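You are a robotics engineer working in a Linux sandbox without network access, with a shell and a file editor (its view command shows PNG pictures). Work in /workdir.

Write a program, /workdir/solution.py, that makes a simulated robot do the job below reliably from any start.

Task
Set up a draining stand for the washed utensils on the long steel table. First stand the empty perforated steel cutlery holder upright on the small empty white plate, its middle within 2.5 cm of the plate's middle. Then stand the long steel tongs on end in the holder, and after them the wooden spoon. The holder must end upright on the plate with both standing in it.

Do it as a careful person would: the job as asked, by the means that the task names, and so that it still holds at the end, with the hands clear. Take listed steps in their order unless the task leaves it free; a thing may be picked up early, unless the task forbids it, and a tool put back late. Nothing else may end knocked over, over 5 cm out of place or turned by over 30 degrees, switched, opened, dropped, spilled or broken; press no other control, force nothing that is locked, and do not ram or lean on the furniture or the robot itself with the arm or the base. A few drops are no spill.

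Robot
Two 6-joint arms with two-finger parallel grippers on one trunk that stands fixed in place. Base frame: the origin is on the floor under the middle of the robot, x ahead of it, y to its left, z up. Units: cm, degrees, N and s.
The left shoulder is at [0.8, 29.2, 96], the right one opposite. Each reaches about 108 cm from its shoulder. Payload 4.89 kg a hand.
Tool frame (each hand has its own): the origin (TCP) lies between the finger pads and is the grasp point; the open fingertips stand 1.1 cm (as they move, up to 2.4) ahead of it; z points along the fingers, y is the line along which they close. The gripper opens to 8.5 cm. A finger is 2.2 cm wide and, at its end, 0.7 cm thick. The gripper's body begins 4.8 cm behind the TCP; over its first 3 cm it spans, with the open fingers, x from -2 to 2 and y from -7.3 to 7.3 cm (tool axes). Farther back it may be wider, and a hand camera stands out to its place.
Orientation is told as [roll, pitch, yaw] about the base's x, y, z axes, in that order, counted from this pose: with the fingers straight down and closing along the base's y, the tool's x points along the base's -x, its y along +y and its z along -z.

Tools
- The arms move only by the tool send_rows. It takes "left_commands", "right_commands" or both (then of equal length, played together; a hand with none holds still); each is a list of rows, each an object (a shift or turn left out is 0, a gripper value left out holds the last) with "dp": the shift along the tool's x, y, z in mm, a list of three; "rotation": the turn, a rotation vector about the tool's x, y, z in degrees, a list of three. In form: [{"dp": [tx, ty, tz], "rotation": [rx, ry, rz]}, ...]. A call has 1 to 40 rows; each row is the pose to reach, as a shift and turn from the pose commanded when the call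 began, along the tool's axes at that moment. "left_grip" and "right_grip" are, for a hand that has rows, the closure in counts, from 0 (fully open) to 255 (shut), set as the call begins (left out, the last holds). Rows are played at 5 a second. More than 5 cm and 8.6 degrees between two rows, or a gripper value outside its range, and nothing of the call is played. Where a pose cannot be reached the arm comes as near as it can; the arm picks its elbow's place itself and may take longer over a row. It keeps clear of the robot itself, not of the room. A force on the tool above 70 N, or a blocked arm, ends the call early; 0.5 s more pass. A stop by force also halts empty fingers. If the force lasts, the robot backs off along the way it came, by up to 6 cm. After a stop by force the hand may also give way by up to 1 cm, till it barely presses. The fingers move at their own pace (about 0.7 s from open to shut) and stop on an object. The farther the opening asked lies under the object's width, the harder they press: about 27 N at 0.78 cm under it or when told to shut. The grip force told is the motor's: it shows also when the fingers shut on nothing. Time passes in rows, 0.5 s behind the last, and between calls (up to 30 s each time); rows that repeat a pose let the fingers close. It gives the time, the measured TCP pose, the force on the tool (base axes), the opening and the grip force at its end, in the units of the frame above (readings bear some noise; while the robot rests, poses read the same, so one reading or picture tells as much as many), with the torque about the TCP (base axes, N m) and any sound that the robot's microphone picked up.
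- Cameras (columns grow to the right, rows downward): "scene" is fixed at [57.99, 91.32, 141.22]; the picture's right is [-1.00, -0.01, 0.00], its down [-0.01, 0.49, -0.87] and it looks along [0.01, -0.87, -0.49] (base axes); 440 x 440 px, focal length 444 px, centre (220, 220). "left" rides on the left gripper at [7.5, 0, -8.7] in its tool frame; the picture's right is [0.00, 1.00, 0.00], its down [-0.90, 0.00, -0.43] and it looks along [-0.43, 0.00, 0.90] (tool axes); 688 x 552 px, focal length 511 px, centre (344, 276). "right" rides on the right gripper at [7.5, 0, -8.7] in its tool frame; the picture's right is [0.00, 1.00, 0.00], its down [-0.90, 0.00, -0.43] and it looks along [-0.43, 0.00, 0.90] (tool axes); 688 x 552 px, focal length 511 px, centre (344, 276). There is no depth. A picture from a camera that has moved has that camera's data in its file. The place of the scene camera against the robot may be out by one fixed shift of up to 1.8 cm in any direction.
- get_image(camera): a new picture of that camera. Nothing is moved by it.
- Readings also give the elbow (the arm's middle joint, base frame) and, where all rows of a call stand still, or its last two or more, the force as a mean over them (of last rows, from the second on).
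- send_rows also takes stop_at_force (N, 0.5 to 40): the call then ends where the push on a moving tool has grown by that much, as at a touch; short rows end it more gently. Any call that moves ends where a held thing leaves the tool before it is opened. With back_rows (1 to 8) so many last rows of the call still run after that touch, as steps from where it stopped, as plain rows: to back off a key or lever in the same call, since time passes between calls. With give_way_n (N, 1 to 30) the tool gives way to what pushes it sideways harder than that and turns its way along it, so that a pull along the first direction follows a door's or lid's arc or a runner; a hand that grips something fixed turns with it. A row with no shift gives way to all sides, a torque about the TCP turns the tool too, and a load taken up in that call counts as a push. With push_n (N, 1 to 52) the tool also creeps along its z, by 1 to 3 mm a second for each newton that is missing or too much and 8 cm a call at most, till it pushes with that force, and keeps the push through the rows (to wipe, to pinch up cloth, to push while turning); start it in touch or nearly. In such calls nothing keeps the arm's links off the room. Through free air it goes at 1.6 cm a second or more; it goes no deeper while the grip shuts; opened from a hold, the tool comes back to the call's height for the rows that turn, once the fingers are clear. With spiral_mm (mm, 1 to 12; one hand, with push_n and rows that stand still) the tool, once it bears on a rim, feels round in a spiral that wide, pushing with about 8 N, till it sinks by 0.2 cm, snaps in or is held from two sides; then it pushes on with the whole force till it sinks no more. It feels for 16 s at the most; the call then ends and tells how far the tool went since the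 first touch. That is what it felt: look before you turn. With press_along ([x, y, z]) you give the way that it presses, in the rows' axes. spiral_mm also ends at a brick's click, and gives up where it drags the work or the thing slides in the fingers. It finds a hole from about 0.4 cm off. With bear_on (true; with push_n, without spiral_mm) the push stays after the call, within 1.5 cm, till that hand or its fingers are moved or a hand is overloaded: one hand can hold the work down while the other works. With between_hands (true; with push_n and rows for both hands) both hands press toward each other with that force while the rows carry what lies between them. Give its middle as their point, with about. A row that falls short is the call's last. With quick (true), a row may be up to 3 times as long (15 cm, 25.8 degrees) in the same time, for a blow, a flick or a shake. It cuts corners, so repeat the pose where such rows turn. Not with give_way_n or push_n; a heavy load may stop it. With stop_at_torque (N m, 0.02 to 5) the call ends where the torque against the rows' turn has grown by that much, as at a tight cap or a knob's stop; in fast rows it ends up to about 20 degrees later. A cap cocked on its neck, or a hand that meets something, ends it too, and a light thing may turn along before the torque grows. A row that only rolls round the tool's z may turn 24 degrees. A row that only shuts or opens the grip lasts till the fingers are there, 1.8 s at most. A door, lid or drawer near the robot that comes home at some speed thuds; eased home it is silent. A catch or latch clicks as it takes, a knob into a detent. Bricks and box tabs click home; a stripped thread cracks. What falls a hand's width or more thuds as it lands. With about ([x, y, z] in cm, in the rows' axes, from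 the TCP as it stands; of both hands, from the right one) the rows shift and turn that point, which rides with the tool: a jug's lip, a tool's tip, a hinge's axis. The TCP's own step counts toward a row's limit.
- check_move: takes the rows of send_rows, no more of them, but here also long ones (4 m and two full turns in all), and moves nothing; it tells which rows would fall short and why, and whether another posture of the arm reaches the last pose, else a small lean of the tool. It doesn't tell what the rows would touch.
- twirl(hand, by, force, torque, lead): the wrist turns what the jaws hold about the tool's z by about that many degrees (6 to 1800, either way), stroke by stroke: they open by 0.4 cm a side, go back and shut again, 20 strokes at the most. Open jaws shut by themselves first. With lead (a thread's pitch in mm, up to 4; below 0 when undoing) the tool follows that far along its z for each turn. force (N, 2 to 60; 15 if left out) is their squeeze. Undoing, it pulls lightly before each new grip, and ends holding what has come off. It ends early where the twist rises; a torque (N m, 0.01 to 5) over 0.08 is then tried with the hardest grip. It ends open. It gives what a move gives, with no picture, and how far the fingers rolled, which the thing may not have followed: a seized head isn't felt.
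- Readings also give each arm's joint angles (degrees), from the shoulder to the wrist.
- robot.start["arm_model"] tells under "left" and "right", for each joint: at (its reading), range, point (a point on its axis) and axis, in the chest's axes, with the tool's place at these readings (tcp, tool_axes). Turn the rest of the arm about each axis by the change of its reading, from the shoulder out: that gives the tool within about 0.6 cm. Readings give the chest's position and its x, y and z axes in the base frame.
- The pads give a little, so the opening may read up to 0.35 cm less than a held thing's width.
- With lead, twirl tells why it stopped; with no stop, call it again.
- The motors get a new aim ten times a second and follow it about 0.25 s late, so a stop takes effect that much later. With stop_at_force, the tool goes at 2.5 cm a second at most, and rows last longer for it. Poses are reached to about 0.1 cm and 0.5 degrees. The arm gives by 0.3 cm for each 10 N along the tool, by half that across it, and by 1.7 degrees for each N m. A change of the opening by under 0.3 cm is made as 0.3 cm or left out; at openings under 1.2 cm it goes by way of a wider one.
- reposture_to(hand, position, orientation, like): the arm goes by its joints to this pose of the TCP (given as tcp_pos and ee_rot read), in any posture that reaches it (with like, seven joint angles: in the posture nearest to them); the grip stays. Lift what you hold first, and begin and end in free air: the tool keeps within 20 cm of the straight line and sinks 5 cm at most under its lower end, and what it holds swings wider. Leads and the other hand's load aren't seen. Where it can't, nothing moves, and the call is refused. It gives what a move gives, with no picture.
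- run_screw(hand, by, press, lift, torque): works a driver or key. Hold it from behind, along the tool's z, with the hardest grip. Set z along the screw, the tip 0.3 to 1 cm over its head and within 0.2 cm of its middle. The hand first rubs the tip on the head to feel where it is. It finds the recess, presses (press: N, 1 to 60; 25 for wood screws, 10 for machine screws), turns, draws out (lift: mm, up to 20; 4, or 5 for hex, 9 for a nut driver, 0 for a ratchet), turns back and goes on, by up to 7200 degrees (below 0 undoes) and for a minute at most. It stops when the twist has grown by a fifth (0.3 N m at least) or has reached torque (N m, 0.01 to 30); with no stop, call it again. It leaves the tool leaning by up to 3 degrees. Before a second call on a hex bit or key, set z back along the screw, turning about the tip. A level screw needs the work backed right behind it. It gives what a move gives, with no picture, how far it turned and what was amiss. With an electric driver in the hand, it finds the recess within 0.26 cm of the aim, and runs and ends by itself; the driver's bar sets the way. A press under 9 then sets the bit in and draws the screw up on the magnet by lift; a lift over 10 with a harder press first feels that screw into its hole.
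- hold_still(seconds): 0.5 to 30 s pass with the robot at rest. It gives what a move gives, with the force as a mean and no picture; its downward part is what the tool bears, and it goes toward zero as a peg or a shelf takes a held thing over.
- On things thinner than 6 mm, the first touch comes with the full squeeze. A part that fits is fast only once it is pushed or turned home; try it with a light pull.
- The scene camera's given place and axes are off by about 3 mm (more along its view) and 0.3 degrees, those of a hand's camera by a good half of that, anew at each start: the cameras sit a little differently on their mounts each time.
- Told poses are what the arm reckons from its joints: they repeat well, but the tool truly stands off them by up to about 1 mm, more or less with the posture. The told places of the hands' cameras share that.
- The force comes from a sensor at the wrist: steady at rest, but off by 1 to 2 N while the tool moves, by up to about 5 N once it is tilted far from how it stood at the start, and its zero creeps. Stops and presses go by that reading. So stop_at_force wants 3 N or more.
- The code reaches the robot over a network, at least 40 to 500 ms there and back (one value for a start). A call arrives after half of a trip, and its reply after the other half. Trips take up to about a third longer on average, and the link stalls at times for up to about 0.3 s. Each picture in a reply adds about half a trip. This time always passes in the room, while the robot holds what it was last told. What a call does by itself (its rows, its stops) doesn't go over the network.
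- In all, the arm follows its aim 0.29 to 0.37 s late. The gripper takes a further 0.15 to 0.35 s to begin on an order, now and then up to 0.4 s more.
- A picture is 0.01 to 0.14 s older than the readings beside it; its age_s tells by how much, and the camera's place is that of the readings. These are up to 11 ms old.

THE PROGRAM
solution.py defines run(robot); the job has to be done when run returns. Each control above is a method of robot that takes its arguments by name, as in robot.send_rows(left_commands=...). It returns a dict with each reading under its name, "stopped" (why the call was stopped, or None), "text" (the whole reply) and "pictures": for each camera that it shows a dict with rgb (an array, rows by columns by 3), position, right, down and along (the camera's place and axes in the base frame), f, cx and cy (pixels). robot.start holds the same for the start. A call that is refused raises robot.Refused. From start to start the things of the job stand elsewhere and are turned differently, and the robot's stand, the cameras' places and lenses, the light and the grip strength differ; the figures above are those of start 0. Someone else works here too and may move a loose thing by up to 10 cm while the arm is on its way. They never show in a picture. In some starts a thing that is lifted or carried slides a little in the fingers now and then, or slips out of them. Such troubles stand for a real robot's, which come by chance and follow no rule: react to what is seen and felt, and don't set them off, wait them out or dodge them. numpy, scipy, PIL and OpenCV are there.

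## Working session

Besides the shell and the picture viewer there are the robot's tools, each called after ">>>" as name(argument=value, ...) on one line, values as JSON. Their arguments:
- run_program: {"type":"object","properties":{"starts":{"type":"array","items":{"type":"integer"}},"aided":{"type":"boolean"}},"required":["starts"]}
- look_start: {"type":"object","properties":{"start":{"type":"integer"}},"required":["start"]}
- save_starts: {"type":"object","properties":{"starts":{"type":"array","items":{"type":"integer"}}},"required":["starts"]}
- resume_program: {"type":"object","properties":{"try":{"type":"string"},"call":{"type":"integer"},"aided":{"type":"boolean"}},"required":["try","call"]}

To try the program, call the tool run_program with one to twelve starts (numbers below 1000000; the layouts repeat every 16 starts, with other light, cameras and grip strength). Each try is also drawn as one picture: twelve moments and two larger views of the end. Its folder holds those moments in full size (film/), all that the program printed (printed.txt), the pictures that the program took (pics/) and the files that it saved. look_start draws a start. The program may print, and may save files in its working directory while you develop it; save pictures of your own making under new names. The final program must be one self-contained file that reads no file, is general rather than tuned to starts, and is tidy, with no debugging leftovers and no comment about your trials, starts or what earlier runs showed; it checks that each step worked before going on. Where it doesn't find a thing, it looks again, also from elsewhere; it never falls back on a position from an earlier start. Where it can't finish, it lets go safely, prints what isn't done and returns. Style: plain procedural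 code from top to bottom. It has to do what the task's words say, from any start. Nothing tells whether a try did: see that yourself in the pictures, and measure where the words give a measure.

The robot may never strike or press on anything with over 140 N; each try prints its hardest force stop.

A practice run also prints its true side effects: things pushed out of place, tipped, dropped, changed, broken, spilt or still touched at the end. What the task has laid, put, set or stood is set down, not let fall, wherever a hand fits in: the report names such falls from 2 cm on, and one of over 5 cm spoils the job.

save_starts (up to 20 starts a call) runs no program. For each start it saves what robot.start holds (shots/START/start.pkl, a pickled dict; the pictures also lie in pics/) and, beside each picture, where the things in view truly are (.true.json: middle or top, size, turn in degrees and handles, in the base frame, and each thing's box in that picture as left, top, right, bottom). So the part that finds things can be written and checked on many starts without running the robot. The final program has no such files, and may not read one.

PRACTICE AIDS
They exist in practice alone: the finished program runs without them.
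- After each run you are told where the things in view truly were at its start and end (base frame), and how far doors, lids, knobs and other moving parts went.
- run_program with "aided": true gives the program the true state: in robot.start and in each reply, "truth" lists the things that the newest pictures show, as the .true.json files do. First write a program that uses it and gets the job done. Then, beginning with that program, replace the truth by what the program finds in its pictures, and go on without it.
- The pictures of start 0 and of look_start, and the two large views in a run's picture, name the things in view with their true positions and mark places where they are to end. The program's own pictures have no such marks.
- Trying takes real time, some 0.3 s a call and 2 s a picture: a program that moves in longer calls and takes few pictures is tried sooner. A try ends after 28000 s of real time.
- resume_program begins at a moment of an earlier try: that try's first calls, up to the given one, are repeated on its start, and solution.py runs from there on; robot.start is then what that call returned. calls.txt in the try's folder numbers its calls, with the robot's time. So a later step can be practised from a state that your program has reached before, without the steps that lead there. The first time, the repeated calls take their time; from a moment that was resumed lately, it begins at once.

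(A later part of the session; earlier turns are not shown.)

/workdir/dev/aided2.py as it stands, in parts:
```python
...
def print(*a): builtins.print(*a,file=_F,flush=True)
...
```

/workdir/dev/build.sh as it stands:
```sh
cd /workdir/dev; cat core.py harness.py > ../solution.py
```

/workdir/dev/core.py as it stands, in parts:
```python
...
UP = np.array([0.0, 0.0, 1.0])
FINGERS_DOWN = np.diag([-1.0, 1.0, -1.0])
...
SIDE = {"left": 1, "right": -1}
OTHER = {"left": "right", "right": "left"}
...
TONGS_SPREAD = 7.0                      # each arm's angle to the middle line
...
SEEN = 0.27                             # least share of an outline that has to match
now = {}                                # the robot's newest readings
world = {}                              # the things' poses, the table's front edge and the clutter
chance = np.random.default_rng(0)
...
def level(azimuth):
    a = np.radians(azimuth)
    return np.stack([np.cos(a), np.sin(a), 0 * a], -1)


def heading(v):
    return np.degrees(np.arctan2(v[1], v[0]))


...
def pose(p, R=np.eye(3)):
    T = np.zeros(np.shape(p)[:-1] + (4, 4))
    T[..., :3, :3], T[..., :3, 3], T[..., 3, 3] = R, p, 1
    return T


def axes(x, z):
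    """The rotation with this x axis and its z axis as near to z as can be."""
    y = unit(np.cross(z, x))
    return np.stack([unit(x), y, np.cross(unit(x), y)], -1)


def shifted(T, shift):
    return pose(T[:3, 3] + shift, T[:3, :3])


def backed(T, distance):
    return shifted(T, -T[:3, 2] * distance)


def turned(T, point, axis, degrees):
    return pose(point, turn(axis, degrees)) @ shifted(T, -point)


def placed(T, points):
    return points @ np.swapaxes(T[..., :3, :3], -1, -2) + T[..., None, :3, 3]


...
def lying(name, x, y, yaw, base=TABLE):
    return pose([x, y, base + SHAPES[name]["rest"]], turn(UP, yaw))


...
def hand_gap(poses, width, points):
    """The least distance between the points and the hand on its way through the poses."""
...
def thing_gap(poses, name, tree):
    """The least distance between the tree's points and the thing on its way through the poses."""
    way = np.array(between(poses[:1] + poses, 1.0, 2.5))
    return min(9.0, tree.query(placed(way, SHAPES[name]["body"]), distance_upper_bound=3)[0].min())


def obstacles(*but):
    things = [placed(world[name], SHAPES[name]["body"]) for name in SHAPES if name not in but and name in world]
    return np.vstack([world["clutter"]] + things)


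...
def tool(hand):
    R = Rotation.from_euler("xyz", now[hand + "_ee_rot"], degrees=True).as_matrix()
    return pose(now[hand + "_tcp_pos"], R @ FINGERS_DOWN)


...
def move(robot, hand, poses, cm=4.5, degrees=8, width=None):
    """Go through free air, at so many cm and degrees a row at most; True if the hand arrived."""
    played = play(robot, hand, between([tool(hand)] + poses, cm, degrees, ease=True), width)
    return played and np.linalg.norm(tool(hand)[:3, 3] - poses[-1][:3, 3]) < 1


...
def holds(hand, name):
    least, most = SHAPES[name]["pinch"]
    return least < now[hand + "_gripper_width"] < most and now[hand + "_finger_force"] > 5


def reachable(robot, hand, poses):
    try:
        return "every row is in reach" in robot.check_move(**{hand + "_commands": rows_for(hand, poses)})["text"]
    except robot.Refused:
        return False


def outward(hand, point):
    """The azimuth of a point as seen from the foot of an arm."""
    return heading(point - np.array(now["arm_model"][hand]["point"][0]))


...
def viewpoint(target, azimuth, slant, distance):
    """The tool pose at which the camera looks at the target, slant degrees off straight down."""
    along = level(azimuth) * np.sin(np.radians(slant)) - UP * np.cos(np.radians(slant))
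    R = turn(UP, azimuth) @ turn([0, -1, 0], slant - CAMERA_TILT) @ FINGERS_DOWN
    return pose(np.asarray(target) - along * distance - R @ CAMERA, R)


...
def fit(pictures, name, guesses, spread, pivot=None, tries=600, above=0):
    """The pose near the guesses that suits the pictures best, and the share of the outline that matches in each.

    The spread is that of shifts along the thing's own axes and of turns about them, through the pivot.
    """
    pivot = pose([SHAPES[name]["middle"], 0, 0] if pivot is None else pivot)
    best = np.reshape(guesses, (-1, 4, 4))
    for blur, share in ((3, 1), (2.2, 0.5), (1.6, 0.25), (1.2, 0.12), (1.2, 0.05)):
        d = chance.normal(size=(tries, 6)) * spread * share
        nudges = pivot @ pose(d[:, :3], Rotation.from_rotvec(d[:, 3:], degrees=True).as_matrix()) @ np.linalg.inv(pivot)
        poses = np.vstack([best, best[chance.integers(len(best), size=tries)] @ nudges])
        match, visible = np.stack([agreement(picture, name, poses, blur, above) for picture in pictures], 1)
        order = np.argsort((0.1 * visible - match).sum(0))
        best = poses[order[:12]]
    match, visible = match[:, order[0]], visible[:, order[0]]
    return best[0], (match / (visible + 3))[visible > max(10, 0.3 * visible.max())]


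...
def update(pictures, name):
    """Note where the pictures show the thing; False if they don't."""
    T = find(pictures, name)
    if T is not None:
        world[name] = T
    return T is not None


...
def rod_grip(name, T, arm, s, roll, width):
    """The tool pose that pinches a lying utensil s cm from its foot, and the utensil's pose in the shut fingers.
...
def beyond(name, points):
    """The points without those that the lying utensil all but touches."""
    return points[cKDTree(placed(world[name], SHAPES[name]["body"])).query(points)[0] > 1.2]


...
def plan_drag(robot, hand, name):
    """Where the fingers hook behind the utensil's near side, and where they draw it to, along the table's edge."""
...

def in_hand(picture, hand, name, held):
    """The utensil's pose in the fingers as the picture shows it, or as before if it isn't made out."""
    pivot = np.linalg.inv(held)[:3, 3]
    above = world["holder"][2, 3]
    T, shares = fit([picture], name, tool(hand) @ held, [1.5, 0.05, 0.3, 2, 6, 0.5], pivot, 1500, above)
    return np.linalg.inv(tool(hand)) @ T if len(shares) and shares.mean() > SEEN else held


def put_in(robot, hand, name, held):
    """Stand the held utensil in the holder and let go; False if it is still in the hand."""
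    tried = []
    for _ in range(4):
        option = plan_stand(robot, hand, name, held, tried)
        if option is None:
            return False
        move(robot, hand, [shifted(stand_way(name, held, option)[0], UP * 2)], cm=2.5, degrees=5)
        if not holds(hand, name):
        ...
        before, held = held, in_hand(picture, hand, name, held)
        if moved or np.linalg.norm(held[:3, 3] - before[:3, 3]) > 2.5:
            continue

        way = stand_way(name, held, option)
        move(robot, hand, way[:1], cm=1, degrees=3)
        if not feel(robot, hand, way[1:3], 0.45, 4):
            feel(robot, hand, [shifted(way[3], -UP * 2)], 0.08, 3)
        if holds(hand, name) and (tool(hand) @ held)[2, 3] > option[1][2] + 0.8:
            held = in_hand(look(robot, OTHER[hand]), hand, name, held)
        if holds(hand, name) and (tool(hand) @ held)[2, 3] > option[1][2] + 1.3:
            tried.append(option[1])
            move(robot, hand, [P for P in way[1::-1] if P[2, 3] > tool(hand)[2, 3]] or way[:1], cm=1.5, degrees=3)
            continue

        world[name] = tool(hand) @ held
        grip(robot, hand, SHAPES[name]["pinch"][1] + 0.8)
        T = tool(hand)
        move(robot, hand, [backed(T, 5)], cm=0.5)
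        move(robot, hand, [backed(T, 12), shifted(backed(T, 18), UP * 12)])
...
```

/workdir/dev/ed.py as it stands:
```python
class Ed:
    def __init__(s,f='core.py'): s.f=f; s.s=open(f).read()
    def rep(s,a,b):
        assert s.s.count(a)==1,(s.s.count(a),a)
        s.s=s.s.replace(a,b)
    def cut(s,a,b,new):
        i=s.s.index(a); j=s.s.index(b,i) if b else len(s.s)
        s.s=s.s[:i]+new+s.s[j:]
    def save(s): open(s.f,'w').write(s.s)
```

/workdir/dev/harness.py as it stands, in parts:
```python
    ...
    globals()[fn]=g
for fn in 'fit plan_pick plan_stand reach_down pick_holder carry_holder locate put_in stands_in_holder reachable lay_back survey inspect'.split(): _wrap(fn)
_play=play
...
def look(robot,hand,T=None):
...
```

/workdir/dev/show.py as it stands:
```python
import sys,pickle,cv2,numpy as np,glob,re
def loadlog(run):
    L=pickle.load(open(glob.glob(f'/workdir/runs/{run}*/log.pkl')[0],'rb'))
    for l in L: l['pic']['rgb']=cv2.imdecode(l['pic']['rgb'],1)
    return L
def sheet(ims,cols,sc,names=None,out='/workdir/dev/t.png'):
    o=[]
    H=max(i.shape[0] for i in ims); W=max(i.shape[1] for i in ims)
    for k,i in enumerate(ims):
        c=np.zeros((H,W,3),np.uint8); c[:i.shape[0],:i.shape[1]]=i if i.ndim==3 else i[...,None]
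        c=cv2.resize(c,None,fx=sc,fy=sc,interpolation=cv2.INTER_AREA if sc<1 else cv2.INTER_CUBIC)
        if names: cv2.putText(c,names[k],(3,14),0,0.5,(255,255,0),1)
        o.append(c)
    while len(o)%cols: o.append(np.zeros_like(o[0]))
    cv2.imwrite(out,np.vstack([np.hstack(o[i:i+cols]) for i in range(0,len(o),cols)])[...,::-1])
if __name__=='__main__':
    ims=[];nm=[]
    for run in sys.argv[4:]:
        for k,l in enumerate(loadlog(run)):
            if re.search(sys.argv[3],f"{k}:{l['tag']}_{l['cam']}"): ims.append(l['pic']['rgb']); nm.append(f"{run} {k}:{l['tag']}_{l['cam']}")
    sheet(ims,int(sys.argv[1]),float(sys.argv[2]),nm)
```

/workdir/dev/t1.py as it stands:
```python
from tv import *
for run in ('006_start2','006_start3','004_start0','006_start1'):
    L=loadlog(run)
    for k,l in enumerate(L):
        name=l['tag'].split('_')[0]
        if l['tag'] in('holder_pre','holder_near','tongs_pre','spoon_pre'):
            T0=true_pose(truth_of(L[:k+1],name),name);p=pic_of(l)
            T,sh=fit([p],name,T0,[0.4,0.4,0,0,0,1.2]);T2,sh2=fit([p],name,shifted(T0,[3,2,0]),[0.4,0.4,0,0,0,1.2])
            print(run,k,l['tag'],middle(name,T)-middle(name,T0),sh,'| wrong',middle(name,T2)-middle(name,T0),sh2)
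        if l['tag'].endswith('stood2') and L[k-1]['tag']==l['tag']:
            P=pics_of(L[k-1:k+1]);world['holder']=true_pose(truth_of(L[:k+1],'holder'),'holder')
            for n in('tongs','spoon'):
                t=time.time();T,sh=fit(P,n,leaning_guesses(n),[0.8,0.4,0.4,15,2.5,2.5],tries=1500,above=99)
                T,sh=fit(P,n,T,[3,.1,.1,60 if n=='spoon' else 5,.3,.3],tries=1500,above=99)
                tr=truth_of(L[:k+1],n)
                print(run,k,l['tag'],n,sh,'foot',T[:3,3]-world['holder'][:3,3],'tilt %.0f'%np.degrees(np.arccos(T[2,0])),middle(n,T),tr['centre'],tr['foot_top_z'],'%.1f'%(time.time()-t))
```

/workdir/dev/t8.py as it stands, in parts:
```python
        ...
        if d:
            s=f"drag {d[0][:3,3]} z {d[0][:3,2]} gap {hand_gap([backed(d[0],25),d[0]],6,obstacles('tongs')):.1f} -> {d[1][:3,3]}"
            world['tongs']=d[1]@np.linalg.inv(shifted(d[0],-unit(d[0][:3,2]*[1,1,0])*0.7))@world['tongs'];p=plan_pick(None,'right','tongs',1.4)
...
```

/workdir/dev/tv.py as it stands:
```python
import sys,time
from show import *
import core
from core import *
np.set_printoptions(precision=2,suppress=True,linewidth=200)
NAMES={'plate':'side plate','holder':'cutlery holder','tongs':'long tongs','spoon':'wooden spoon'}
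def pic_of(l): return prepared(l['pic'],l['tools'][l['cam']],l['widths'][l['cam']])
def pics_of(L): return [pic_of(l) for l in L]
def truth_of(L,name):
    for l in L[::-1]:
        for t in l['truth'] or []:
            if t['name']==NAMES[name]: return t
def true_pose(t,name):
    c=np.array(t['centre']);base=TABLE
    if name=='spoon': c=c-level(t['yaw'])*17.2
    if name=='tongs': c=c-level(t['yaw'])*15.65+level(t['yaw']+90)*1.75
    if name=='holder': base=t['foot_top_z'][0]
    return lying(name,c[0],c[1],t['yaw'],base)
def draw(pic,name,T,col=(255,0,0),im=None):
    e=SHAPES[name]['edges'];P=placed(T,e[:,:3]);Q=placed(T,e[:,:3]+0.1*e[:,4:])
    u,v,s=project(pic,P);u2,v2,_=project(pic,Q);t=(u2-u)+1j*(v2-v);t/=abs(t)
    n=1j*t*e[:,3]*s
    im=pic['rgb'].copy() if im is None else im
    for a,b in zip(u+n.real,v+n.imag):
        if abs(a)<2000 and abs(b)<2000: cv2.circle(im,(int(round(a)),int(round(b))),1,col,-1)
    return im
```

View /workdir/dev/t.png

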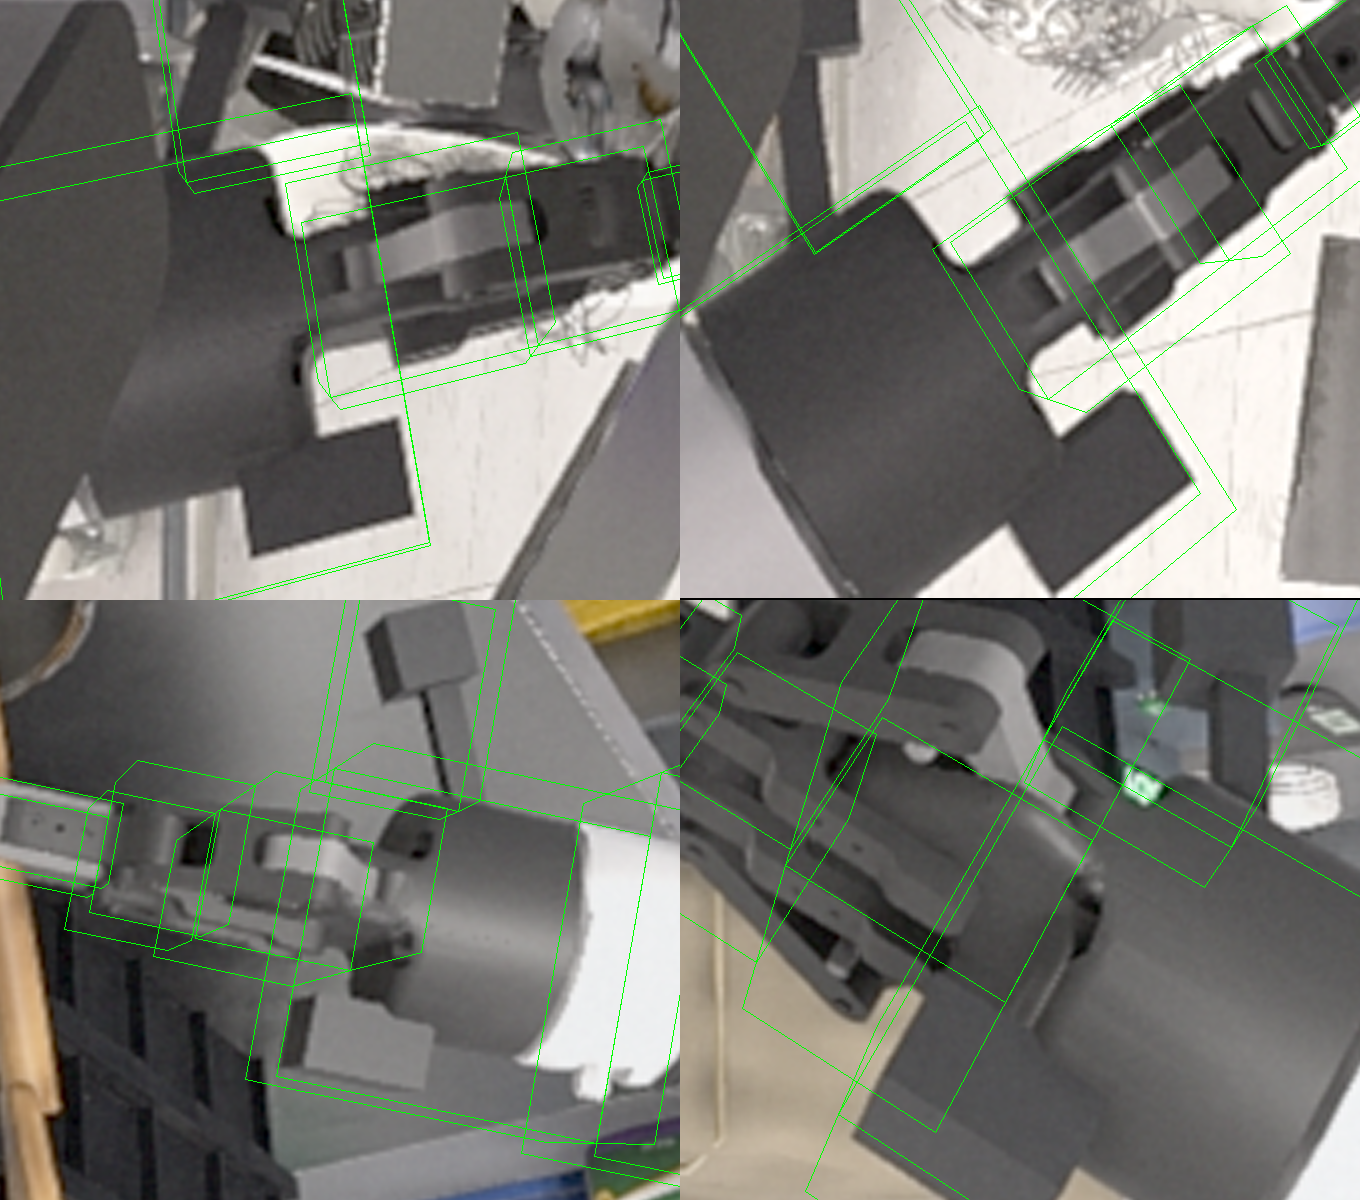

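```bash
cd /workdir/dev; python3 - <<'E'
from ed import Ed
e=Ed()
e.rep('''        [-5.6, 4.0, 0, 4.0, -18, -8],
''','''        [-3.9, 3.9, 0, 3.9, -18, -9.2],
        [-5.7, -3.0, 0, 1.6, -12, -7.9],
''')
e.rep('Fingers, knuckles, body, camera and wrist','Fingers, links, knuckles, body, socket, camera and wrist')
e.rep('L = place @ np.linalg.inv(held)','L = place @ np.linalg.inv(world[name]) @ G')
e.cut('def plan_drag','def drag','''def plan_drag(robot, hand, name):
    """Where the fingers hook behind the utensil's near side, and where they draw it to, along the table's edge."""
    T, points = world[name], obstacles(name)
    splay = -TONGS_SPREAD * np.sign(T[0, 1]) if name == "tongs" else 0
    along = level(heading(T[:3, 0]) + splay)
    back = np.cross(UP, along) * np.sign(T[0, 1])
    tree, options = cKDTree(beyond(name, points)), []
    for s, slant, share in itertools.product((17.5, 20, 22), (35, 43, 50), (1, 0.6)):
        point = T[:3, 3] + along * s - back * (0.35 if splay else -0.7)
        R = axes(-back - UP * np.tan(np.radians(slant)), -UP)
        corner = point + back * (0.7 + 1.4 * np.tan(np.radians(slant))) - UP * 0.75
        G = pose(corner - R @ [1.1, 0, 2.2], R)
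        pull = (world["edge"] + 3.2 - point[0]) * share
        draw = pose([pull, 0, 0]) @ turned(np.eye(4), point, UP, -heading(back) * share)
        end = draw @ shifted(G, -back * 0.7)
        gap = hand_gap([backed(G, 25), G, end, backed(end, 25)], HOOK, points)
        if pull < -1 and back[0] > 0.7 and gap > 0.6 and thing_gap([T, draw @ T], name, tree) > 0.3:
            options.append((0.15 * s + 0.03 * slant - 3 * share - 3 * min(gap, 2.2), len(options), G, end))
    return next(((G, end) for _, _, G, end in sorted(options) if reachable(robot, hand, [backed(G, 25), G, end])), None)


''')
e.rep('move(robot, hand, [backed(G, 25)], width=6)','move(robot, hand, [backed(G, 25)], width=HOOK)')
e.rep('''OPEN = 8.5
''','''OPEN = 8.5
HOOK = 3.0                              # the opening at which the fingers drag a thing
''')
e.rep('''outward(OTHER[hand], rim) - 90 * SIDE[hand], 62, 54)''','''outward(OTHER[hand], rim) - 90 * SIDE[hand], 70, 57)''')
e.rep('viewpoint(rim + UP * 12,','viewpoint(rim + UP * 17,')
e.save()
E
sed -i "s/d\[0\]\],6,/d[0]],3,/" t8.py; python3 t8.py
cat > t10.py <<'E'
from tv import *
L=loadlog('012')
for k in (45,46,54,55,56):
    l=L[k];p=pic_of(l);name='tongs' if k<50 else 'spoon';h=OTHER[l['cam']];world.update(l['world'])
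    now[h+'_ee_rot']=Rotation.from_matrix(l['tools'][h][:3,:3]@FINGERS_DOWN).as_euler('xyz',degrees=True);now[h+'_tcp_pos']=l['tools'][h][:3,3]
    T0=lying(name,70,0,-90);G,_,_=rod_grip(name,T0,-1 if name=='tongs' else 0,18.5 if name=='tongs' else 19.5,0,2.4);held=np.linalg.inv(shifted(G,UP*.15))@T0
    for d in (-1.5,0,1.5):
        T=tool(h)@in_hand(p,h,name,held@pose([d,0,0]));c=placed(T,np.array([[17.2,0,0] if name=='spoon' else [15.65,1.75,0.5]]))[0]
        print(k,d,T[:3,3],T[:3,0],c-truth_of(L[:k+1],name)['centre'])
E
python3 t10.py
```

```text
0 0 0 G [ 68.89 -46.35  87.92] roll 10 gap 1.7 L [ 67.06 -42.08  90.47] com 5.0 1.2s
0.4 0 0 G [ 69.07 -46.43  88.03] roll 15 gap 2.3 L [ 66.74 -42.14  90.58] com 4.9 1.2s
-1.7 3 -6 G [ 67.06 -43.03  87.79] roll 5 gap 1.2 L [ 67.06 -42.03  90.34] com 4.8 1.0s
3.4 6.7 -8 drag [ 73.69 -37.52  87.31] z [ 0.77 -0.03 -0.64] gap 2.1 -> [ 68.64 -37.47  87.31] then [ 67.35 -40.86  88.03] roll 15 2.5s
0 8 0 drag [ 70.38 -36.36  87.48] z [ 0.57  0.06 -0.82] gap 2.6 -> [ 68.57 -36.5   87.48] then [ 67.35 -38.38  88.03] roll 15 2.3s
0 8 -12 G [ 67.73 -40.8   88.03] roll 15 gap 2.2 L [ 66.84 -45.14  90.58] com 5.0 1.0s
2 6 10 drag [ 72.6  -38.5   87.41] z [ 0.66  0.19 -0.73] gap 2.6 -> [ 68.56 -38.86  87.41] then [ 67.35 -40.75  88.03] roll 15 2.5s
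2 9 5 drag [ 72.56 -35.42  87.31] z [ 0.75  0.15 -0.64] gap 3.0 -> [ 68.64 -35.69  87.31] then [ 67.58 -40.51  87.92] roll 10 2.4s
5 7 -10 drag [ 74.94 -41.68  87.31] z [ 0.76 -0.05 -0.64] gap 1.7 -> [ 68.64 -41.58  87.31] then [ 67.58 -40.41  87.92] roll 10 2.6s
6 8 0 none; 0.9: False 3.0s
4 4 -12 drag [ 73.87 -42.63  87.41] z [ 0.68 -0.07 -0.73] gap 2.2 -> [ 68.56 -42.49  87.41] then [ 67.35 -41.88  88.03] roll 15 2.6s
1 5 -5 G [ 69.44 -44.19  88.03] roll 15 gap 1.2 L [ 66.94 -45.19  90.58] com 5.0 1.2s
-2 8 -6 G [ 66.34 -38.14  88.03] roll 15 gap 2.1 L [ 66.84 -42.14  90.58] com 5.0 0.9s
-2 -4 -10 G [ 66.57 -49.84  87.79] roll 5 gap 1.7 L [ 66.66 -42.94  90.34] com 4.5 0.9s
45 -1.5 [ 83.01  -2.57 105.98] [-0.43 -0.12  0.9 ] [-0.72  3.6  -0.5 ]
45 0 [ 83.04  -2.59 105.98] [-0.43 -0.12  0.89] [-0.66  3.58 -0.48]
45 1.5 [ 75.72  -4.77 106.24] [-0.07 -0.01  1.  ] [-2.4   3.04  1.6 ]
46 -1.5 [ 76.2   -5.33 105.12] [-0.08  0.    1.  ] [-0.49  3.43 -0.45]
46 0 [ 76.22  -5.38 105.1 ] [-0.08  0.    1.  ] [-0.46  3.38 -0.47]
46 1.5 [ 76.05  -5.38 107.49] [-0.08 -0.    1.  ] [-0.56  3.32  1.93]
54 -1.5 [ 74.21  -2.3  104.57] [0.08 0.28 0.96] [-0.15 -0.05 -0.46]
54 0 [ 74.05  -2.58 104.77] [0.09 0.29 0.95] [-0.16 -0.07 -0.34]
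54 1.5 [ 74.15  -2.4  104.61] [0.08 0.28 0.96] [-0.15 -0.04 -0.45]
55 -1.5 [73.09 -7.43 87.21] [0.12 0.42 0.9 ] [-0.21  0.08  0.7 ]
55 0 [73.12 -7.5  87.23] [0.12 0.42 0.9 ] [-0.18  0.03  0.71]
55 1.5 [73.09 -7.29 87.13] [0.11 0.41 0.91] [-0.25 -0.    0.72]
56 -1.5 [ 73.48  -6.27 103.59] [ 0.02 -0.32  0.95] [-0.11  0.05 -0.34]
56 0 [ 73.19  -6.55 103.52] [ 0.03 -0.32  0.95] [-0.26 -0.08 -0.37]
56 1.5 [ 73.58  -6.21 103.72] [ 0.01 -0.33  0.94] [-0.17 -0.02 -0.25]
```

```bash
cd /workdir/dev; python3 - <<'E'
from ed import Ed
e=Ed()
e.rep('d = chance.normal(size=(tries, 6)) * spread * share','d = chance.normal(size=(tries, 6)) * spread * np.where(chance.random((tries, 6)) < 0.12, 1, share)')
e.cut('def in_hand','def put_in','''def in_hand(picture, hand, name, held):
    """The utensil's pose in the fingers as the picture shows it, or as before if it isn't made out."""
    pinch = np.array([0, 0, 1.6])
    guesses = [tool(hand) @ turned(held @ pose([slide, 0, 0]), pinch, [0, 1, 0], swing)
               for swing in np.arange(-40, 41, 1.5) for slide in (-2, 0, 2)]
    T, shares = fit([picture], name, guesses, [1.5, 0.05, 0.3, 2, 1.5, 0.5], placed(np.linalg.inv(held), pinch[None])[0],
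                    1500, world["holder"][2, 3])
    return np.linalg.inv(tool(hand)) @ T if len(shares) and shares.mean() > SEEN else held


''')
e.cut('''        if holds(hand, name) and (tool(hand) @ held)[2, 3] > option[1][2] + 0.8:''','''            tried.append''','''        if holds(hand, name) and (tool(hand) @ held)[2, 3] > option[1][2] + 1.2:
            held = in_hand(look(robot, OTHER[hand]), hand, name, held)
        if holds(hand, name) and (tool(hand) @ held)[2, 3] > option[1][2] + 1.9:
''')
e.save()
h=Ed('harness.py'); h.rep('fit plan_pick','fit plan_drag plan_pick'); h.save()
E
python3 t10.py; python3 t1.py | grep stood; sh build.sh
```

```text
45 -1.5 [ 83.16  -2.88 105.98] [-0.44 -0.11  0.89] [-0.64  3.47 -0.53]
45 0 [ 83.13  -2.73 105.99] [-0.43 -0.12  0.89] [-0.63  3.44 -0.5 ]
45 1.5 [ 83.08  -2.74 105.99] [-0.43 -0.11  0.9 ] [-0.67  3.49 -0.49]
46 -1.5 [ 76.37  -5.7  105.05] [-0.09  0.02  1.  ] [-0.45  3.36 -0.57]
46 0 [ 76.36  -5.62 105.08] [-0.09  0.03  1.  ] [-0.5   3.5  -0.56]
46 1.5 [ 76.36  -5.64 105.04] [-0.09  0.02  1.  ] [-0.45  3.38 -0.58]
54 -1.5 [ 74.05  -2.57 104.75] [0.08 0.29 0.95] [-0.22 -0.16 -0.33]
54 0 [ 74.03  -2.6  104.76] [0.08 0.29 0.95] [-0.23 -0.17 -0.33]
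54 1.5 [ 73.84  -2.88 104.95] [0.1  0.31 0.95] [-0.19 -0.09 -0.27]
55 -1.5 [73.1  -7.13 86.5 ] [0.12 0.4  0.91] [-0.17  0.04  0.14]
55 0 [72.99 -7.35 87.22] [0.12 0.42 0.9 ] [-0.18  0.11  0.71]
55 1.5 [74.03 -4.13 93.19] [0.12 0.4  0.91] [0.74 3.13 6.79]
56 -1.5 [ 73.12  -6.62 103.45] [ 0.03 -0.31  0.95] [-0.18 -0.   -0.39]
56 0 [ 73.84  -5.97 103.85] [-0.   -0.34  0.94] [-0.13 -0.   -0.21]
56 1.5 [ 73.79  -6.01 103.74] [ 0.   -0.34  0.94] [-0.1   0.05 -0.28]
006_start2 25 tongs_stood2 tongs [0.47 0.65] foot [ -2.99  -0.84 -12.69] tilt 28 [ 85.02 -13.52 100.87] [84.7, -15.7, 100.6] [86.1, 115.1] 1.9
006_start2 25 tongs_stood2 spoon [] foot [  6.7  -10.5  -31.17] tilt 29 [ 81.74 -19.39  83.44] [81.6, 36.7, 85.8] [85.0, 86.6] 1.1
006_start2 37 spoon_stood2 tongs [0.63 0.48] foot [ -2.92  -1.   -12.65] tilt 28 [ 85.01 -13.32 100.88] [84.7, -15.6, 100.6] [86.1, 115.2] 1.8
006_start2 37 spoon_stood2 spoon [0.63 0.6 ] foot [-1.96 -0.39 -8.33] tilt 17 [ 74.03 -13.61 107.7 ] [74.2, -14.1, 106.9] [89.9, 124.0] 1.0
006_start3 27 tongs_stood2 tongs [0.28 0.55] foot [ -2.06  -1.23 -13.32] tilt 24 [ 77.87  -7.82 100.69] [78.1, -9.8, 100.6] [86.1, 115.1] 2.0
006_start3 27 tongs_stood2 spoon [-0.    0.28] foot [ -2.72  -2.59 -19.1 ] tilt 26 [77.08 -7.58 95.96] [64.0, 21.8, 85.8] [85.0, 86.6] 1.0
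006_start3 39 spoon_stood2 tongs [0.62 0.49] foot [ -3.05  -1.54 -12.63] tilt 29 [ 78.1   -7.8  100.87] [78.2, -9.8, 100.6] [86.1, 115.2] 1.8
006_start3 39 spoon_stood2 spoon [0.63 0.61] foot [ -3.44  -1.75 -10.23] tilt 4 [ 69.67 -12.11 106.54] [70.0, -12.0, 106.0] [88.6, 123.3] 1.0
```

>>> run_program(starts=[32,33,34], aided=true)

```text
start 32: the program ran to its end; ended at 312 s after 165 calls; force stops 0; side effects: heap fill was pushed out of place; heap tool was pushed out of place; heap cut was pushed out of place; heap paddle was pushed out of place; picture: runs/015_start32/film.png
truly, at the start (base frame, cm): cutlery holder middle [82.0, 16.2, 91.8], turned 72.0 degrees; side plate middle [75.6, -5.1, 85.9], turned 14.0 degrees; long tongs middle [69.4, -42.7, 86.3], turned -77.0 degrees; wooden spoon middle [71.0, 30.8, 85.8], turned -90.0 degrees
truly, at the end (base frame, cm): cutlery holder middle [74.9, -5.3, 92.5], turned 47.0 degrees; side plate middle [75.6, -5.1, 85.9], turned 14.0 degrees; long tongs middle [79.0, -6.0, 101.7], turned 5.0 degrees; wooden spoon middle [75.4, 0.1, 101.2], turned 78.0 degrees; serving spoon middle [83.4, -40.7, 100.0], turned 119.0 degrees
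truly, parts that move: tongs arm turns from 0 (shut) to 14 (open) degrees: -0 at the start, -0 to -0 on the way, -0 at the end
Done. The holder is 0.7 cm off the plate's middle.

start 33: the program ran to its end; ended at 257 s after 127 calls; force stops 0; side effects: none; picture: runs/015_start33/film.png
truly, at the start (base frame, cm): cutlery holder middle [87.5, 19.7, 91.8], turned 87.0 degrees; side plate middle [81.6, -0.3, 85.9], turned 75.0 degrees; long tongs middle [74.4, -42.7, 86.3], turned -77.0 degrees; wooden spoon middle [76.0, 30.8, 85.8], turned -90.0 degrees
truly, at the end (base frame, cm): cutlery holder middle [80.9, -0.7, 92.5], turned 66.0 degrees; side plate middle [81.6, -0.3, 85.9], turned 75.0 degrees; long tongs middle [85.0, -1.6, 101.8], turned 8.0 degrees; wooden spoon middle [80.7, 4.6, 101.5], turned 77.0 degrees
truly, parts that move: tongs arm turns from 0 (shut) to 14 (open) degrees: -0 at the start, -0 to -0 on the way, -0 at the end
Done. The holder is 1.2 cm off the plate's middle.

start 34: the program ran to its end; ended at 286 s after 123 calls; force stops 0; side effects: none; picture: runs/015_start34/film.png
truly, at the start (base frame, cm): cutlery holder middle [87.0, 11.0, 91.8], turned -90.0 degrees; side plate middle [80.5, -15.3, 85.9], turned -84.0 degrees; long tongs middle [74.4, -42.7, 86.3], turned -77.0 degrees; wooden spoon middle [81.6, 36.7, 85.8], turned -85.0 degrees
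truly, at the end (base frame, cm): cutlery holder middle [80.6, -15.0, 92.5], turned -103.0 degrees; side plate middle [80.5, -15.3, 85.9], turned -84.0 degrees; long tongs middle [84.5, -16.7, 101.8], turned -6.0 degrees; wooden spoon middle [82.2, -10.0, 101.4], turned 62.0 degrees
truly, parts that move: tongs arm turns from 0 (shut) to 14 (open) degrees: -0 at the start, -0 to -0 on the way, -0 at the end
Done. The holder is 0.4 cm off the plate's middle.
```

```bash
cd /workdir/dev; grep -v "^  pic" ../runs/015_start32/out.txt | cut -c1-200 | sed -n '58,135p'; python3 show.py 5 0.4 '(locate|reach_down)_right' 015_start32
```

```text
t=99.2 l [55.11, 32.0, 134.62] [0.1, -44.8, -61.8] w 8.47 F [0.9, -0.5, -0.3]    
t=102.3 r [60.29, -37.76, 123.97] [-0.2, -5.7, 0.0] w 8.51 F [-0.3, 0.1, 0.2]    
t=104.0 r [66.65, -47.86, 126.38] [0.1, 4.6, 0.0] w 8.51 F [-0.2, -0.2, 0.1]    
  fit['tongs'] -> [<[ 67.66 -26.66  85.8 ] x[ 0.22 -0.98  0.  ]>,[0.45 0.52]] cpu 0.2 ([69.4, -42.7, 86.3], -77.0, 0, [85.0, 87.6])
  locate['right', 'tongs'] -> True cpu 1.4
  reachable['right'] -> True cpu 0.0
  plan_pick['right', 'tongs'] -> [<[ 68.81 -45.97  87.92] x[-0.15  0.93  0.34]>,2.40,<[17.37  0.32  8.77] x[-0.93  0.12 -0.34]>,[<[ 68.81 -45.97  89.12] x[-0.15  0.93  0.34]>,<[ 66.99 -42.69  90.47] x
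t=110.5 r [64.98, -56.6, 115.71] [10.7, 19.8, -80.8] w 2.39 F [0.7, -0.1, 0.6]    
t=112.8 r [66.87, -51.35, 101.75] [10.7, 19.7, -80.8] w 2.39 F [0.5, -0.5, 0.8]    
  fit['tongs'] -> [<[ 67.96 -27.31  85.8 ] x[ 0.22 -0.97  0.  ]>,[0.57]] cpu 0.1 ([69.4, -42.7, 86.3], -77.0, 0, [85.0, 87.6])
t=114.8 r [68.45, -47.68, 92.57] [10.7, 19.7, -80.8] w 2.39 F [0.9, 0.3, 0.2]    
  fit['tongs'] -> [<[ 71.53 -23.48  85.8 ] x[ 0.18 -0.98  0.  ]>,[0.35]] cpu 0.1 ([73.1, -37.2, 86.3], -85.0, 0, [85.0, 87.6])
  reach_down['right', 'tongs'] -> False cpu 0.2 ([73.1, -37.2, 86.3], -85.0, 0, [85.0, 87.6])
t=116.9 r [68.44, -47.69, 92.59] [10.7, 19.7, -80.8] w 2.39 F [1.0, -0.2, 0.5]    
t=118.5 r [67.96, -49.14, 96.26] [10.7, 19.7, -80.8] w 2.39 F [0.6, 0.5, -0.1]    
t=121.0 r [64.59, -58.34, 120.39] [10.7, 19.7, -80.8] w 2.39 F [0.5, 0.3, -0.3]    
t=121.9 l [55.06, 31.95, 134.54] [0.0, -44.7, -62.2] w 8.47 F [0.9, 0.1, -0.3]    
t=126.0 r [60.32, -37.72, 123.87] [-0.1, -5.4, 0.0] w 8.51 F [0.5, -0.1, -0.4]    
t=127.8 r [66.62, -47.74, 126.48] [0.0, 4.2, 0.0] w 8.51 F [-0.1, -0.1, -0.1]    
  fit['tongs'] -> [<[ 73.37 -21.19  85.8 ] x[ 0.08 -1.    0.  ]>,[0.51 0.45]] cpu 0.2 ([73.1, -37.2, 86.3], -85.0, 0, [85.0, 87.6])
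  locate['right', 'tongs'] -> True cpu 1.1
  plan_pick['right', 'tongs'] -> None cpu 0.8
  reachable['right'] -> True cpu 0.0
  plan_drag['right', 'tongs'] -> [<[ 73.74 -38.71  87.31] x[-0.64  0.02 -0.77]>,<[ 68.64 -38.66  87.31] x[-0.64 -0.   -0.77]>] cpu 0.1
t=132.8 r [54.55, -37.99, 103.4] [0.0, -49.9, -2.1] w 3.0 F [1.1, 0.0, 0.6]    
t=134.7 r [62.28, -38.23, 96.88] [-0.3, -50.0, -2.4] w 3.0 F [-0.2, 0.8, 0.8]    
  fit['tongs'] -> [<[ 73.34 -21.07  85.8 ] x[ 0.08 -1.    0.  ]>,[0.6]] cpu 0.1 ([73.1, -37.2, 86.3], -85.0, 0, [85.0, 87.6])
t=136.5 r [69.86, -38.54, 90.6] [0.3, -50.0, -2.4] w 3.0 F [0.3, 0.3, 0.6]    
  fit['tongs'] -> [<[ 73.34 -21.05  85.8 ] x[ 0.08 -1.    0.  ]>,[0.49]] cpu 0.1 ([73.1, -37.2, 86.3], -85.0, 0, [85.0, 87.6])
t=139.4 r [72.86, -38.7, 87.95] [0.3, -50.1, -2.4] w 3.0 F [0.4, 0.2, 1.5] {'stop_at_force': 5}   
t=143.6 r [73.56, -38.71, 87.35] [-0.3, -49.9, -1.9] w 3.0 F [0.5, 0.1, 1.9] {'stop_at_force': 4}  STOP stopped in row 18 (right hand): the force on the tool changed by as mu 
t=144.5 r [73.56, -38.68, 87.57] [-0.4, -49.8, -1.8] w 3.0 F [0.2, 0.2, 0.6]    
  fit['tongs'] -> [<[ 73.08 -22.6   85.8 ] x[ 0.09 -1.    0.  ]>,[0.38]] cpu 0.1 ([73.1, -37.2, 86.3], -85.0, 0, [85.0, 87.6])
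  reach_down['right', 'tongs'] -> True cpu 0.3 ([73.1, -37.2, 86.3], -85.0, 0, [85.0, 87.6])
t=148.0 r [68.67, -38.71, 87.58] [-0.2, -50.0, 0.0] w 3.0 F [1.5, -0.1, 3.2] {'stop_at_force': 5}   
t=148.8 r [68.98, -38.66, 87.93] [-0.3, -50.0, 0.1] w 3.0 F [0.7, 0.1, 0.5]    
t=150.3 r [65.93, -38.69, 90.46] [-0.3, -50.0, 0.1] w 3.0 F [0.5, 0.7, 0.3]    
t=152.6 r [49.76, -38.67, 103.97] [-0.3, -50.0, 0.1] w 3.0 F [0.4, 0.3, 0.6]    
t=153.5 l [55.06, 31.97, 134.57] [0.0, -44.7, -62.2] w 8.47 F [0.8, 0.1, 0.6]    
t=156.0 r [60.18, -32.62, 124.0] [0.1, -5.8, 0.0] w 8.51 F [-0.2, -0.2, -0.4]    
t=157.8 r [66.72, -42.68, 126.38] [0.1, 4.2, 0.0] w 8.51 F [-0.4, 0.1, -0.1]    
  fit['tongs'] -> [<[ 68.51 -21.06  85.8 ] x[ 0.11 -0.99  0.  ]>,[0.48 0.54]] cpu 0.3 ([68.5, -37.2, 86.3], -83.0, 0, [85.0, 87.6])
  locate['right', 'tongs'] -> True cpu 2.0
  reachable['right'] -> True cpu 0.0
  plan_pick['right', 'tongs'] -> [<[ 67.27 -40.43  88.03] x[-0.07  0.94  0.33]>,2.40,<[17.37  0.31  8.94] x[-0.93  0.12 -0.34]>,[<[ 67.27 -40.43  89.23] x[-0.07  0.94  0.33]>,<[ 66.77 -42.43  90.58] x
t=165.1 r [59.82, -50.57, 115.33] [15.8, 19.3, -85.3] w 2.43 F [1.0, 0.2, 0.8]    
t=167.4 r [63.54, -45.51, 101.63] [15.6, 19.3, -85.8] w 2.43 F [0.6, 0.0, 1.1]    
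  fit['tongs'] -> [<[ 68.79 -21.01  85.8 ] x[ 0.1  -0.99  0.  ]>,[0.53]] cpu 0.1 ([68.5, -37.2, 86.3], -83.0, 0, [85.0, 87.6])
t=169.4 r [66.2, -42.07, 92.54] [16.1, 19.5, -85.5] w 2.43 F [0.6, 0.0, 1.2]    
  fit['tongs'] -> [<[ 68.34 -20.96  85.8 ] x[ 0.12 -0.99  0.  ]>,[0.55]] cpu 0.1 ([68.5, -37.2, 86.3], -83.0, 0, [85.0, 87.6])
t=172.2 r [67.08, -40.8, 88.98] [15.9, 19.2, -85.2] w 2.43 F [0.6, -0.3, 0.9] {'stop_at_force': 5}   
t=176.5 r [67.29, -40.41, 87.98] [15.8, 19.2, -85.7] w 2.43 F [0.5, 0.1, 1.6] {'stop_at_force': 4}  STOP stopped in row 19 (right hand): the force on the tool changed by as mu 
t=177.4 r [67.31, -40.41, 88.2] [15.9, 19.2, -85.7] w 2.43 F [0.6, -0.3, 0.6]    
  fit['tongs'] -> [<[ 68.48 -20.91  85.8 ] x[ 0.11 -0.99  0.  ]>,[0.51]] cpu 0.1 ([68.5, -37.2, 86.3], -83.0, 0, [85.0, 87.6])
  reach_down['right', 'tongs'] -> True cpu 0.3 ([68.5, -37.2, 86.3], -83.0, 0, [85.0, 87.6])
t=180.1 r [67.32, -40.41, 88.21] [15.8, 19.2, -85.7] w 0.25 F [0.6, 0.0, 0.8]    
t=182.2 r [66.73, -42.42, 90.56] [15.8, 19.1, -85.2] w 0.25 F [0.7, 0.3, -0.2]    
t=187.4 r [66.72, -42.56, 121.0] [16.1, 19.5, -85.7] w 0.25 F [0.4, 0.8, -0.4]    
  reachable['right'] -> True cpu 0.0
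  plan_stand['right', 'tongs'] -> [0.00,[76.76 -4.68 86.  ],[75.9  -4.93 99.  ],[78.4  -4.21 99.  ],16.09] cpu 0.1
t=195.4 r [72.71, -8.6, 123.79] [24.2, -72.5, -6.6] w 0.25 F [1.3, -0.2, 0.1]    
  fit['holder'] -> [<[75.06 -5.28 99.  ] x[1. 0. 0.]>,[0.56]] cpu 0.1 ([74.9, -5.3, 92.5], 47.0, 0, [85.7, 99.2])
  fit['tongs'] -> [<[ 75.93  -5.37 104.78] x[-0.07 -0.    1.  ]>,[0.35]] cpu 0.3 ([74.6, -7.2, 120.8], -166.0, 94, [105.0, 136.6])
t=197.2 r [72.51, -8.51, 121.93] [26.1, -72.1, -8.9] w 0.25 F [1.4, 0.5, 0.4]    
t=206.8 r [77.26, -7.14, 106.86] [17.1, -61.0, -0.8] w 0.25 F [0.5, 0.6, -0.2] {'stop_at_force': 4}   
t=212.2 r [77.31, -7.27, 105.22] [17.2, -61.1, -0.8] w 0.25 F [1.3, 0.2, 1.6] {'stop_at_force': 3}  STOP stopped in row 24 (right hand): the force on the tool changed by as mu 
t=214.4 r [77.31, -7.27, 105.23] [17.1, -61.1, -0.8] w 1.41 F [0.9, 0.4, 1.1]    
t=218.3 r [73.1, -8.63, 107.51] [17.1, -61.1, -0.8] w 1.41 F [1.2, 0.4, 0.7]    
t=220.8 r [62.12, -12.43, 125.53] [17.1, -61.1, -0.8] w 1.41 F [1.2, 0.7, 1.0]    
  put_in['right', 'tongs'] -> True cpu 0.6 ([79.0, -6.0, 101.7], 5.0, 79, [86.0, 117.5])
t=222.6 l [58.22, 19.74, 128.53] [0.1, -29.6, -55.2] w 8.47 F [0.7, 0.4, 0.0]    
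t=225.6 r [58.28, -29.58, 128.65] [-0.3, -29.8, 55.4] w 8.47 F [1.0, 0.7, 0.6]    
  fit['plate'] -> [<[75.53 -4.86 86.75] x[1. 0. 0.]>,[0.44 0.32]] cpu 0.2 ([75.6, -5.1, 85.9], 14.0, 0, [85.0, 86.8])
  fit['holder'] -> [<[74.92 -5.31 99.  ] x[1. 0. 0.]>,[0.42 0.45]] cpu 0.2 ([74.9, -5.3, 92.5], 47.0, 0, [85.7, 99.2])
  fit['tongs'] -> [<[75.81 -4.2  86.  ] x[0.2  0.01 0.98]>,[0.49 0.55]] cpu 1.5 ([79.0, -6.0, 101.7], 5.0, 79, [86.0, 117.5])
  fit['tongs'] -> [<[75.98 -4.2  86.09] x[0.2  0.01 0.98]>,[0.48 0.56]] cpu 0.5 ([79.0, -6.0, 101.7], 5.0, 79, [86.0, 117.5])
  stands_in_holder['tongs'] -> True cpu 2.0 ([79.0, -6.0, 101.7], 5.0, 79, [86.0, 117.5])
  inspect[] -> [tongs] cpu 2.8
```

View /workdir/dev/t.png

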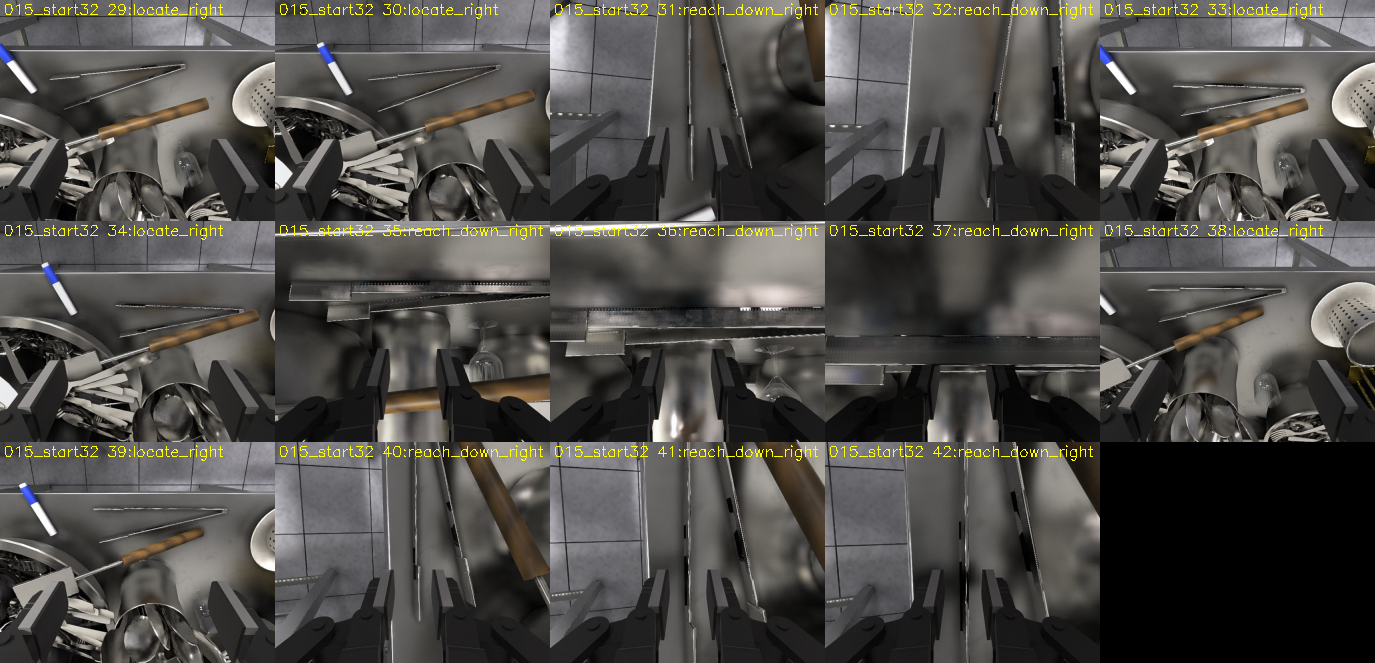

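```bash
cd /workdir/dev; awk '$2>120 && $2<160' ../runs/015_start32/calls.txt; cat > diag.py <<'E'

def run(robot):
    now.update(robot.start)
    from PIL import Image
    for k,(t,az,sl,d) in enumerate((([73,-38,97],-80,75,38),)):
        p=look(robot,"left",viewpoint(t,az,sl,d))
        Image.fromarray(p["rgb"]).save(f"d0.png")
    robot.hold_still(seconds=30)
    robot.hold_still(seconds=10)
    Image.fromarray(look(robot,"left")["rgb"]).save(f"d1.png")
E
cat core.py diag.py > ../solution.py; python3 - <<'E'
from show import *
L=loadlog('011');K=[k for k,l in enumerate(L) if l['tag']=='locate' and l['cam']=='right']
print(K);sheet([L[k]['pic']['rgb'] for k in K[:12:2]],3,0.5,[str(k) for k in K[:12:2]])
E
```

```text
81 121.0 s send_rows
82 121.9 s send_rows
83 126.0 s send_rows
84 126.1 s get_image
85 127.8 s send_rows
86 127.8 s get_image
87 129.9 s check_move
88 132.8 s send_rows
89 134.7 s send_rows
90 134.7 s get_image
91 136.5 s send_rows
92 136.6 s get_image
93 139.4 s send_rows
94 143.6 s send_rows
95 144.5 s send_rows
96 144.6 s get_image
97 148.0 s send_rows
98 148.8 s send_rows
99 150.3 s send_rows
100 152.6 s send_rows
101 153.5 s send_rows
102 156.0 s send_rows
103 156.1 s get_image
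104 157.8 s send_rows
105 157.8 s get_image
[30, 31, 41, 42, 52, 53, 63, 64]
```

View /workdir/dev/t.png

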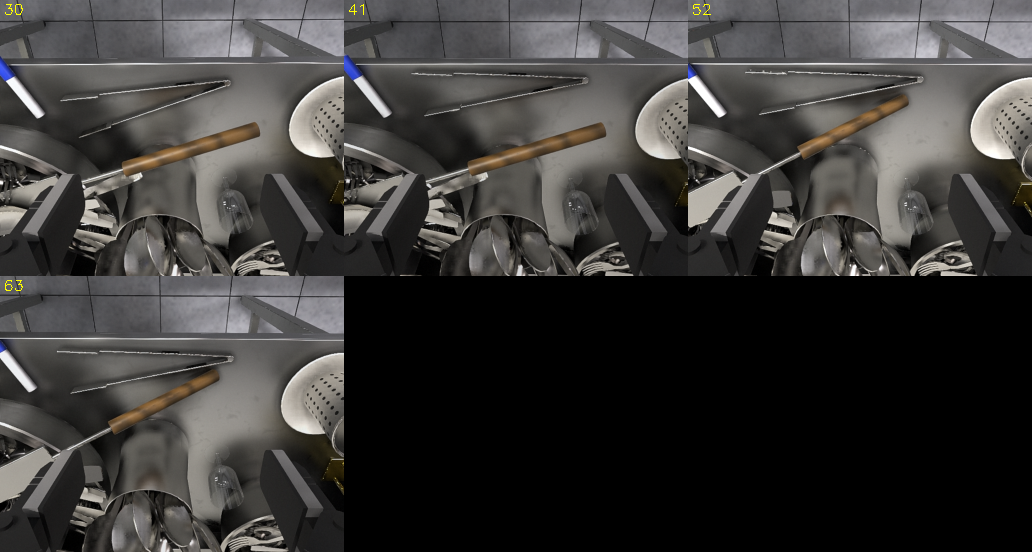

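>>> resume_program(try="015_start32", call=86)

```text
start 32: the program ran to its end; ended at 174 s after 5 calls; force stops 0; side effects: none; picture: runs/016_start32/film.png
truly, at the start (base frame, cm): cutlery holder middle [82.0, 16.2, 91.8], turned 72.0 degrees; side plate middle [75.6, -5.1, 85.9], turned 14.0 degrees; long tongs middle [69.4, -42.7, 86.3], turned -77.0 degrees; wooden spoon middle [71.0, 30.8, 85.8], turned -90.0 degrees
truly, at the end (base frame, cm): cutlery holder middle [74.9, -5.3, 92.5], turned 47.0 degrees; side plate middle [75.6, -5.1, 85.9], turned 14.0 degrees; long tongs middle [73.1, -37.2, 86.3], turned -85.0 degrees; wooden spoon middle [71.0, 30.8, 85.8], turned -90.0 degrees; serving spoon middle [88.7, -34.9, 100.4], turned 99.0 degrees; serving spoon middle [83.4, -40.7, 100.0], turned 119.0 degrees; serving spoon middle [85.0, -37.2, 99.3], turned 136.0 degrees; griddle turner middle [77.2, -44.5, 99.4], turned -74.0 degrees; stemmed glass middle [91.5, -25.5, 91.8], turned -90.0 degrees; serving spoon middle [85.8, -43.4, 99.7], turned 92.0 degrees; serving spoon middle [88.5, -45.7, 100.0], turned -65.0 degrees; serving spoon middle [89.9, -37.5, 98.3], turned 75.0 degrees; serving spoon middle [82.8, -56.6, 101.5], turned -77.0 degrees; serving spoon middle [92.2, -44.4, 99.6], turned -10.0 degrees; table fork middle [76.7, -66.5, 97.0], turned 103.0 degrees; tongs arm middle [77.7, -39.3, 86.0], turned to -0.0 degrees (shut 0.0, open 14.0)
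truly, parts that move: tongs arm turns from 0 (shut) to 14 (open) degrees: -0 at the start, -0 to -0 on the way, -0 at the end
```

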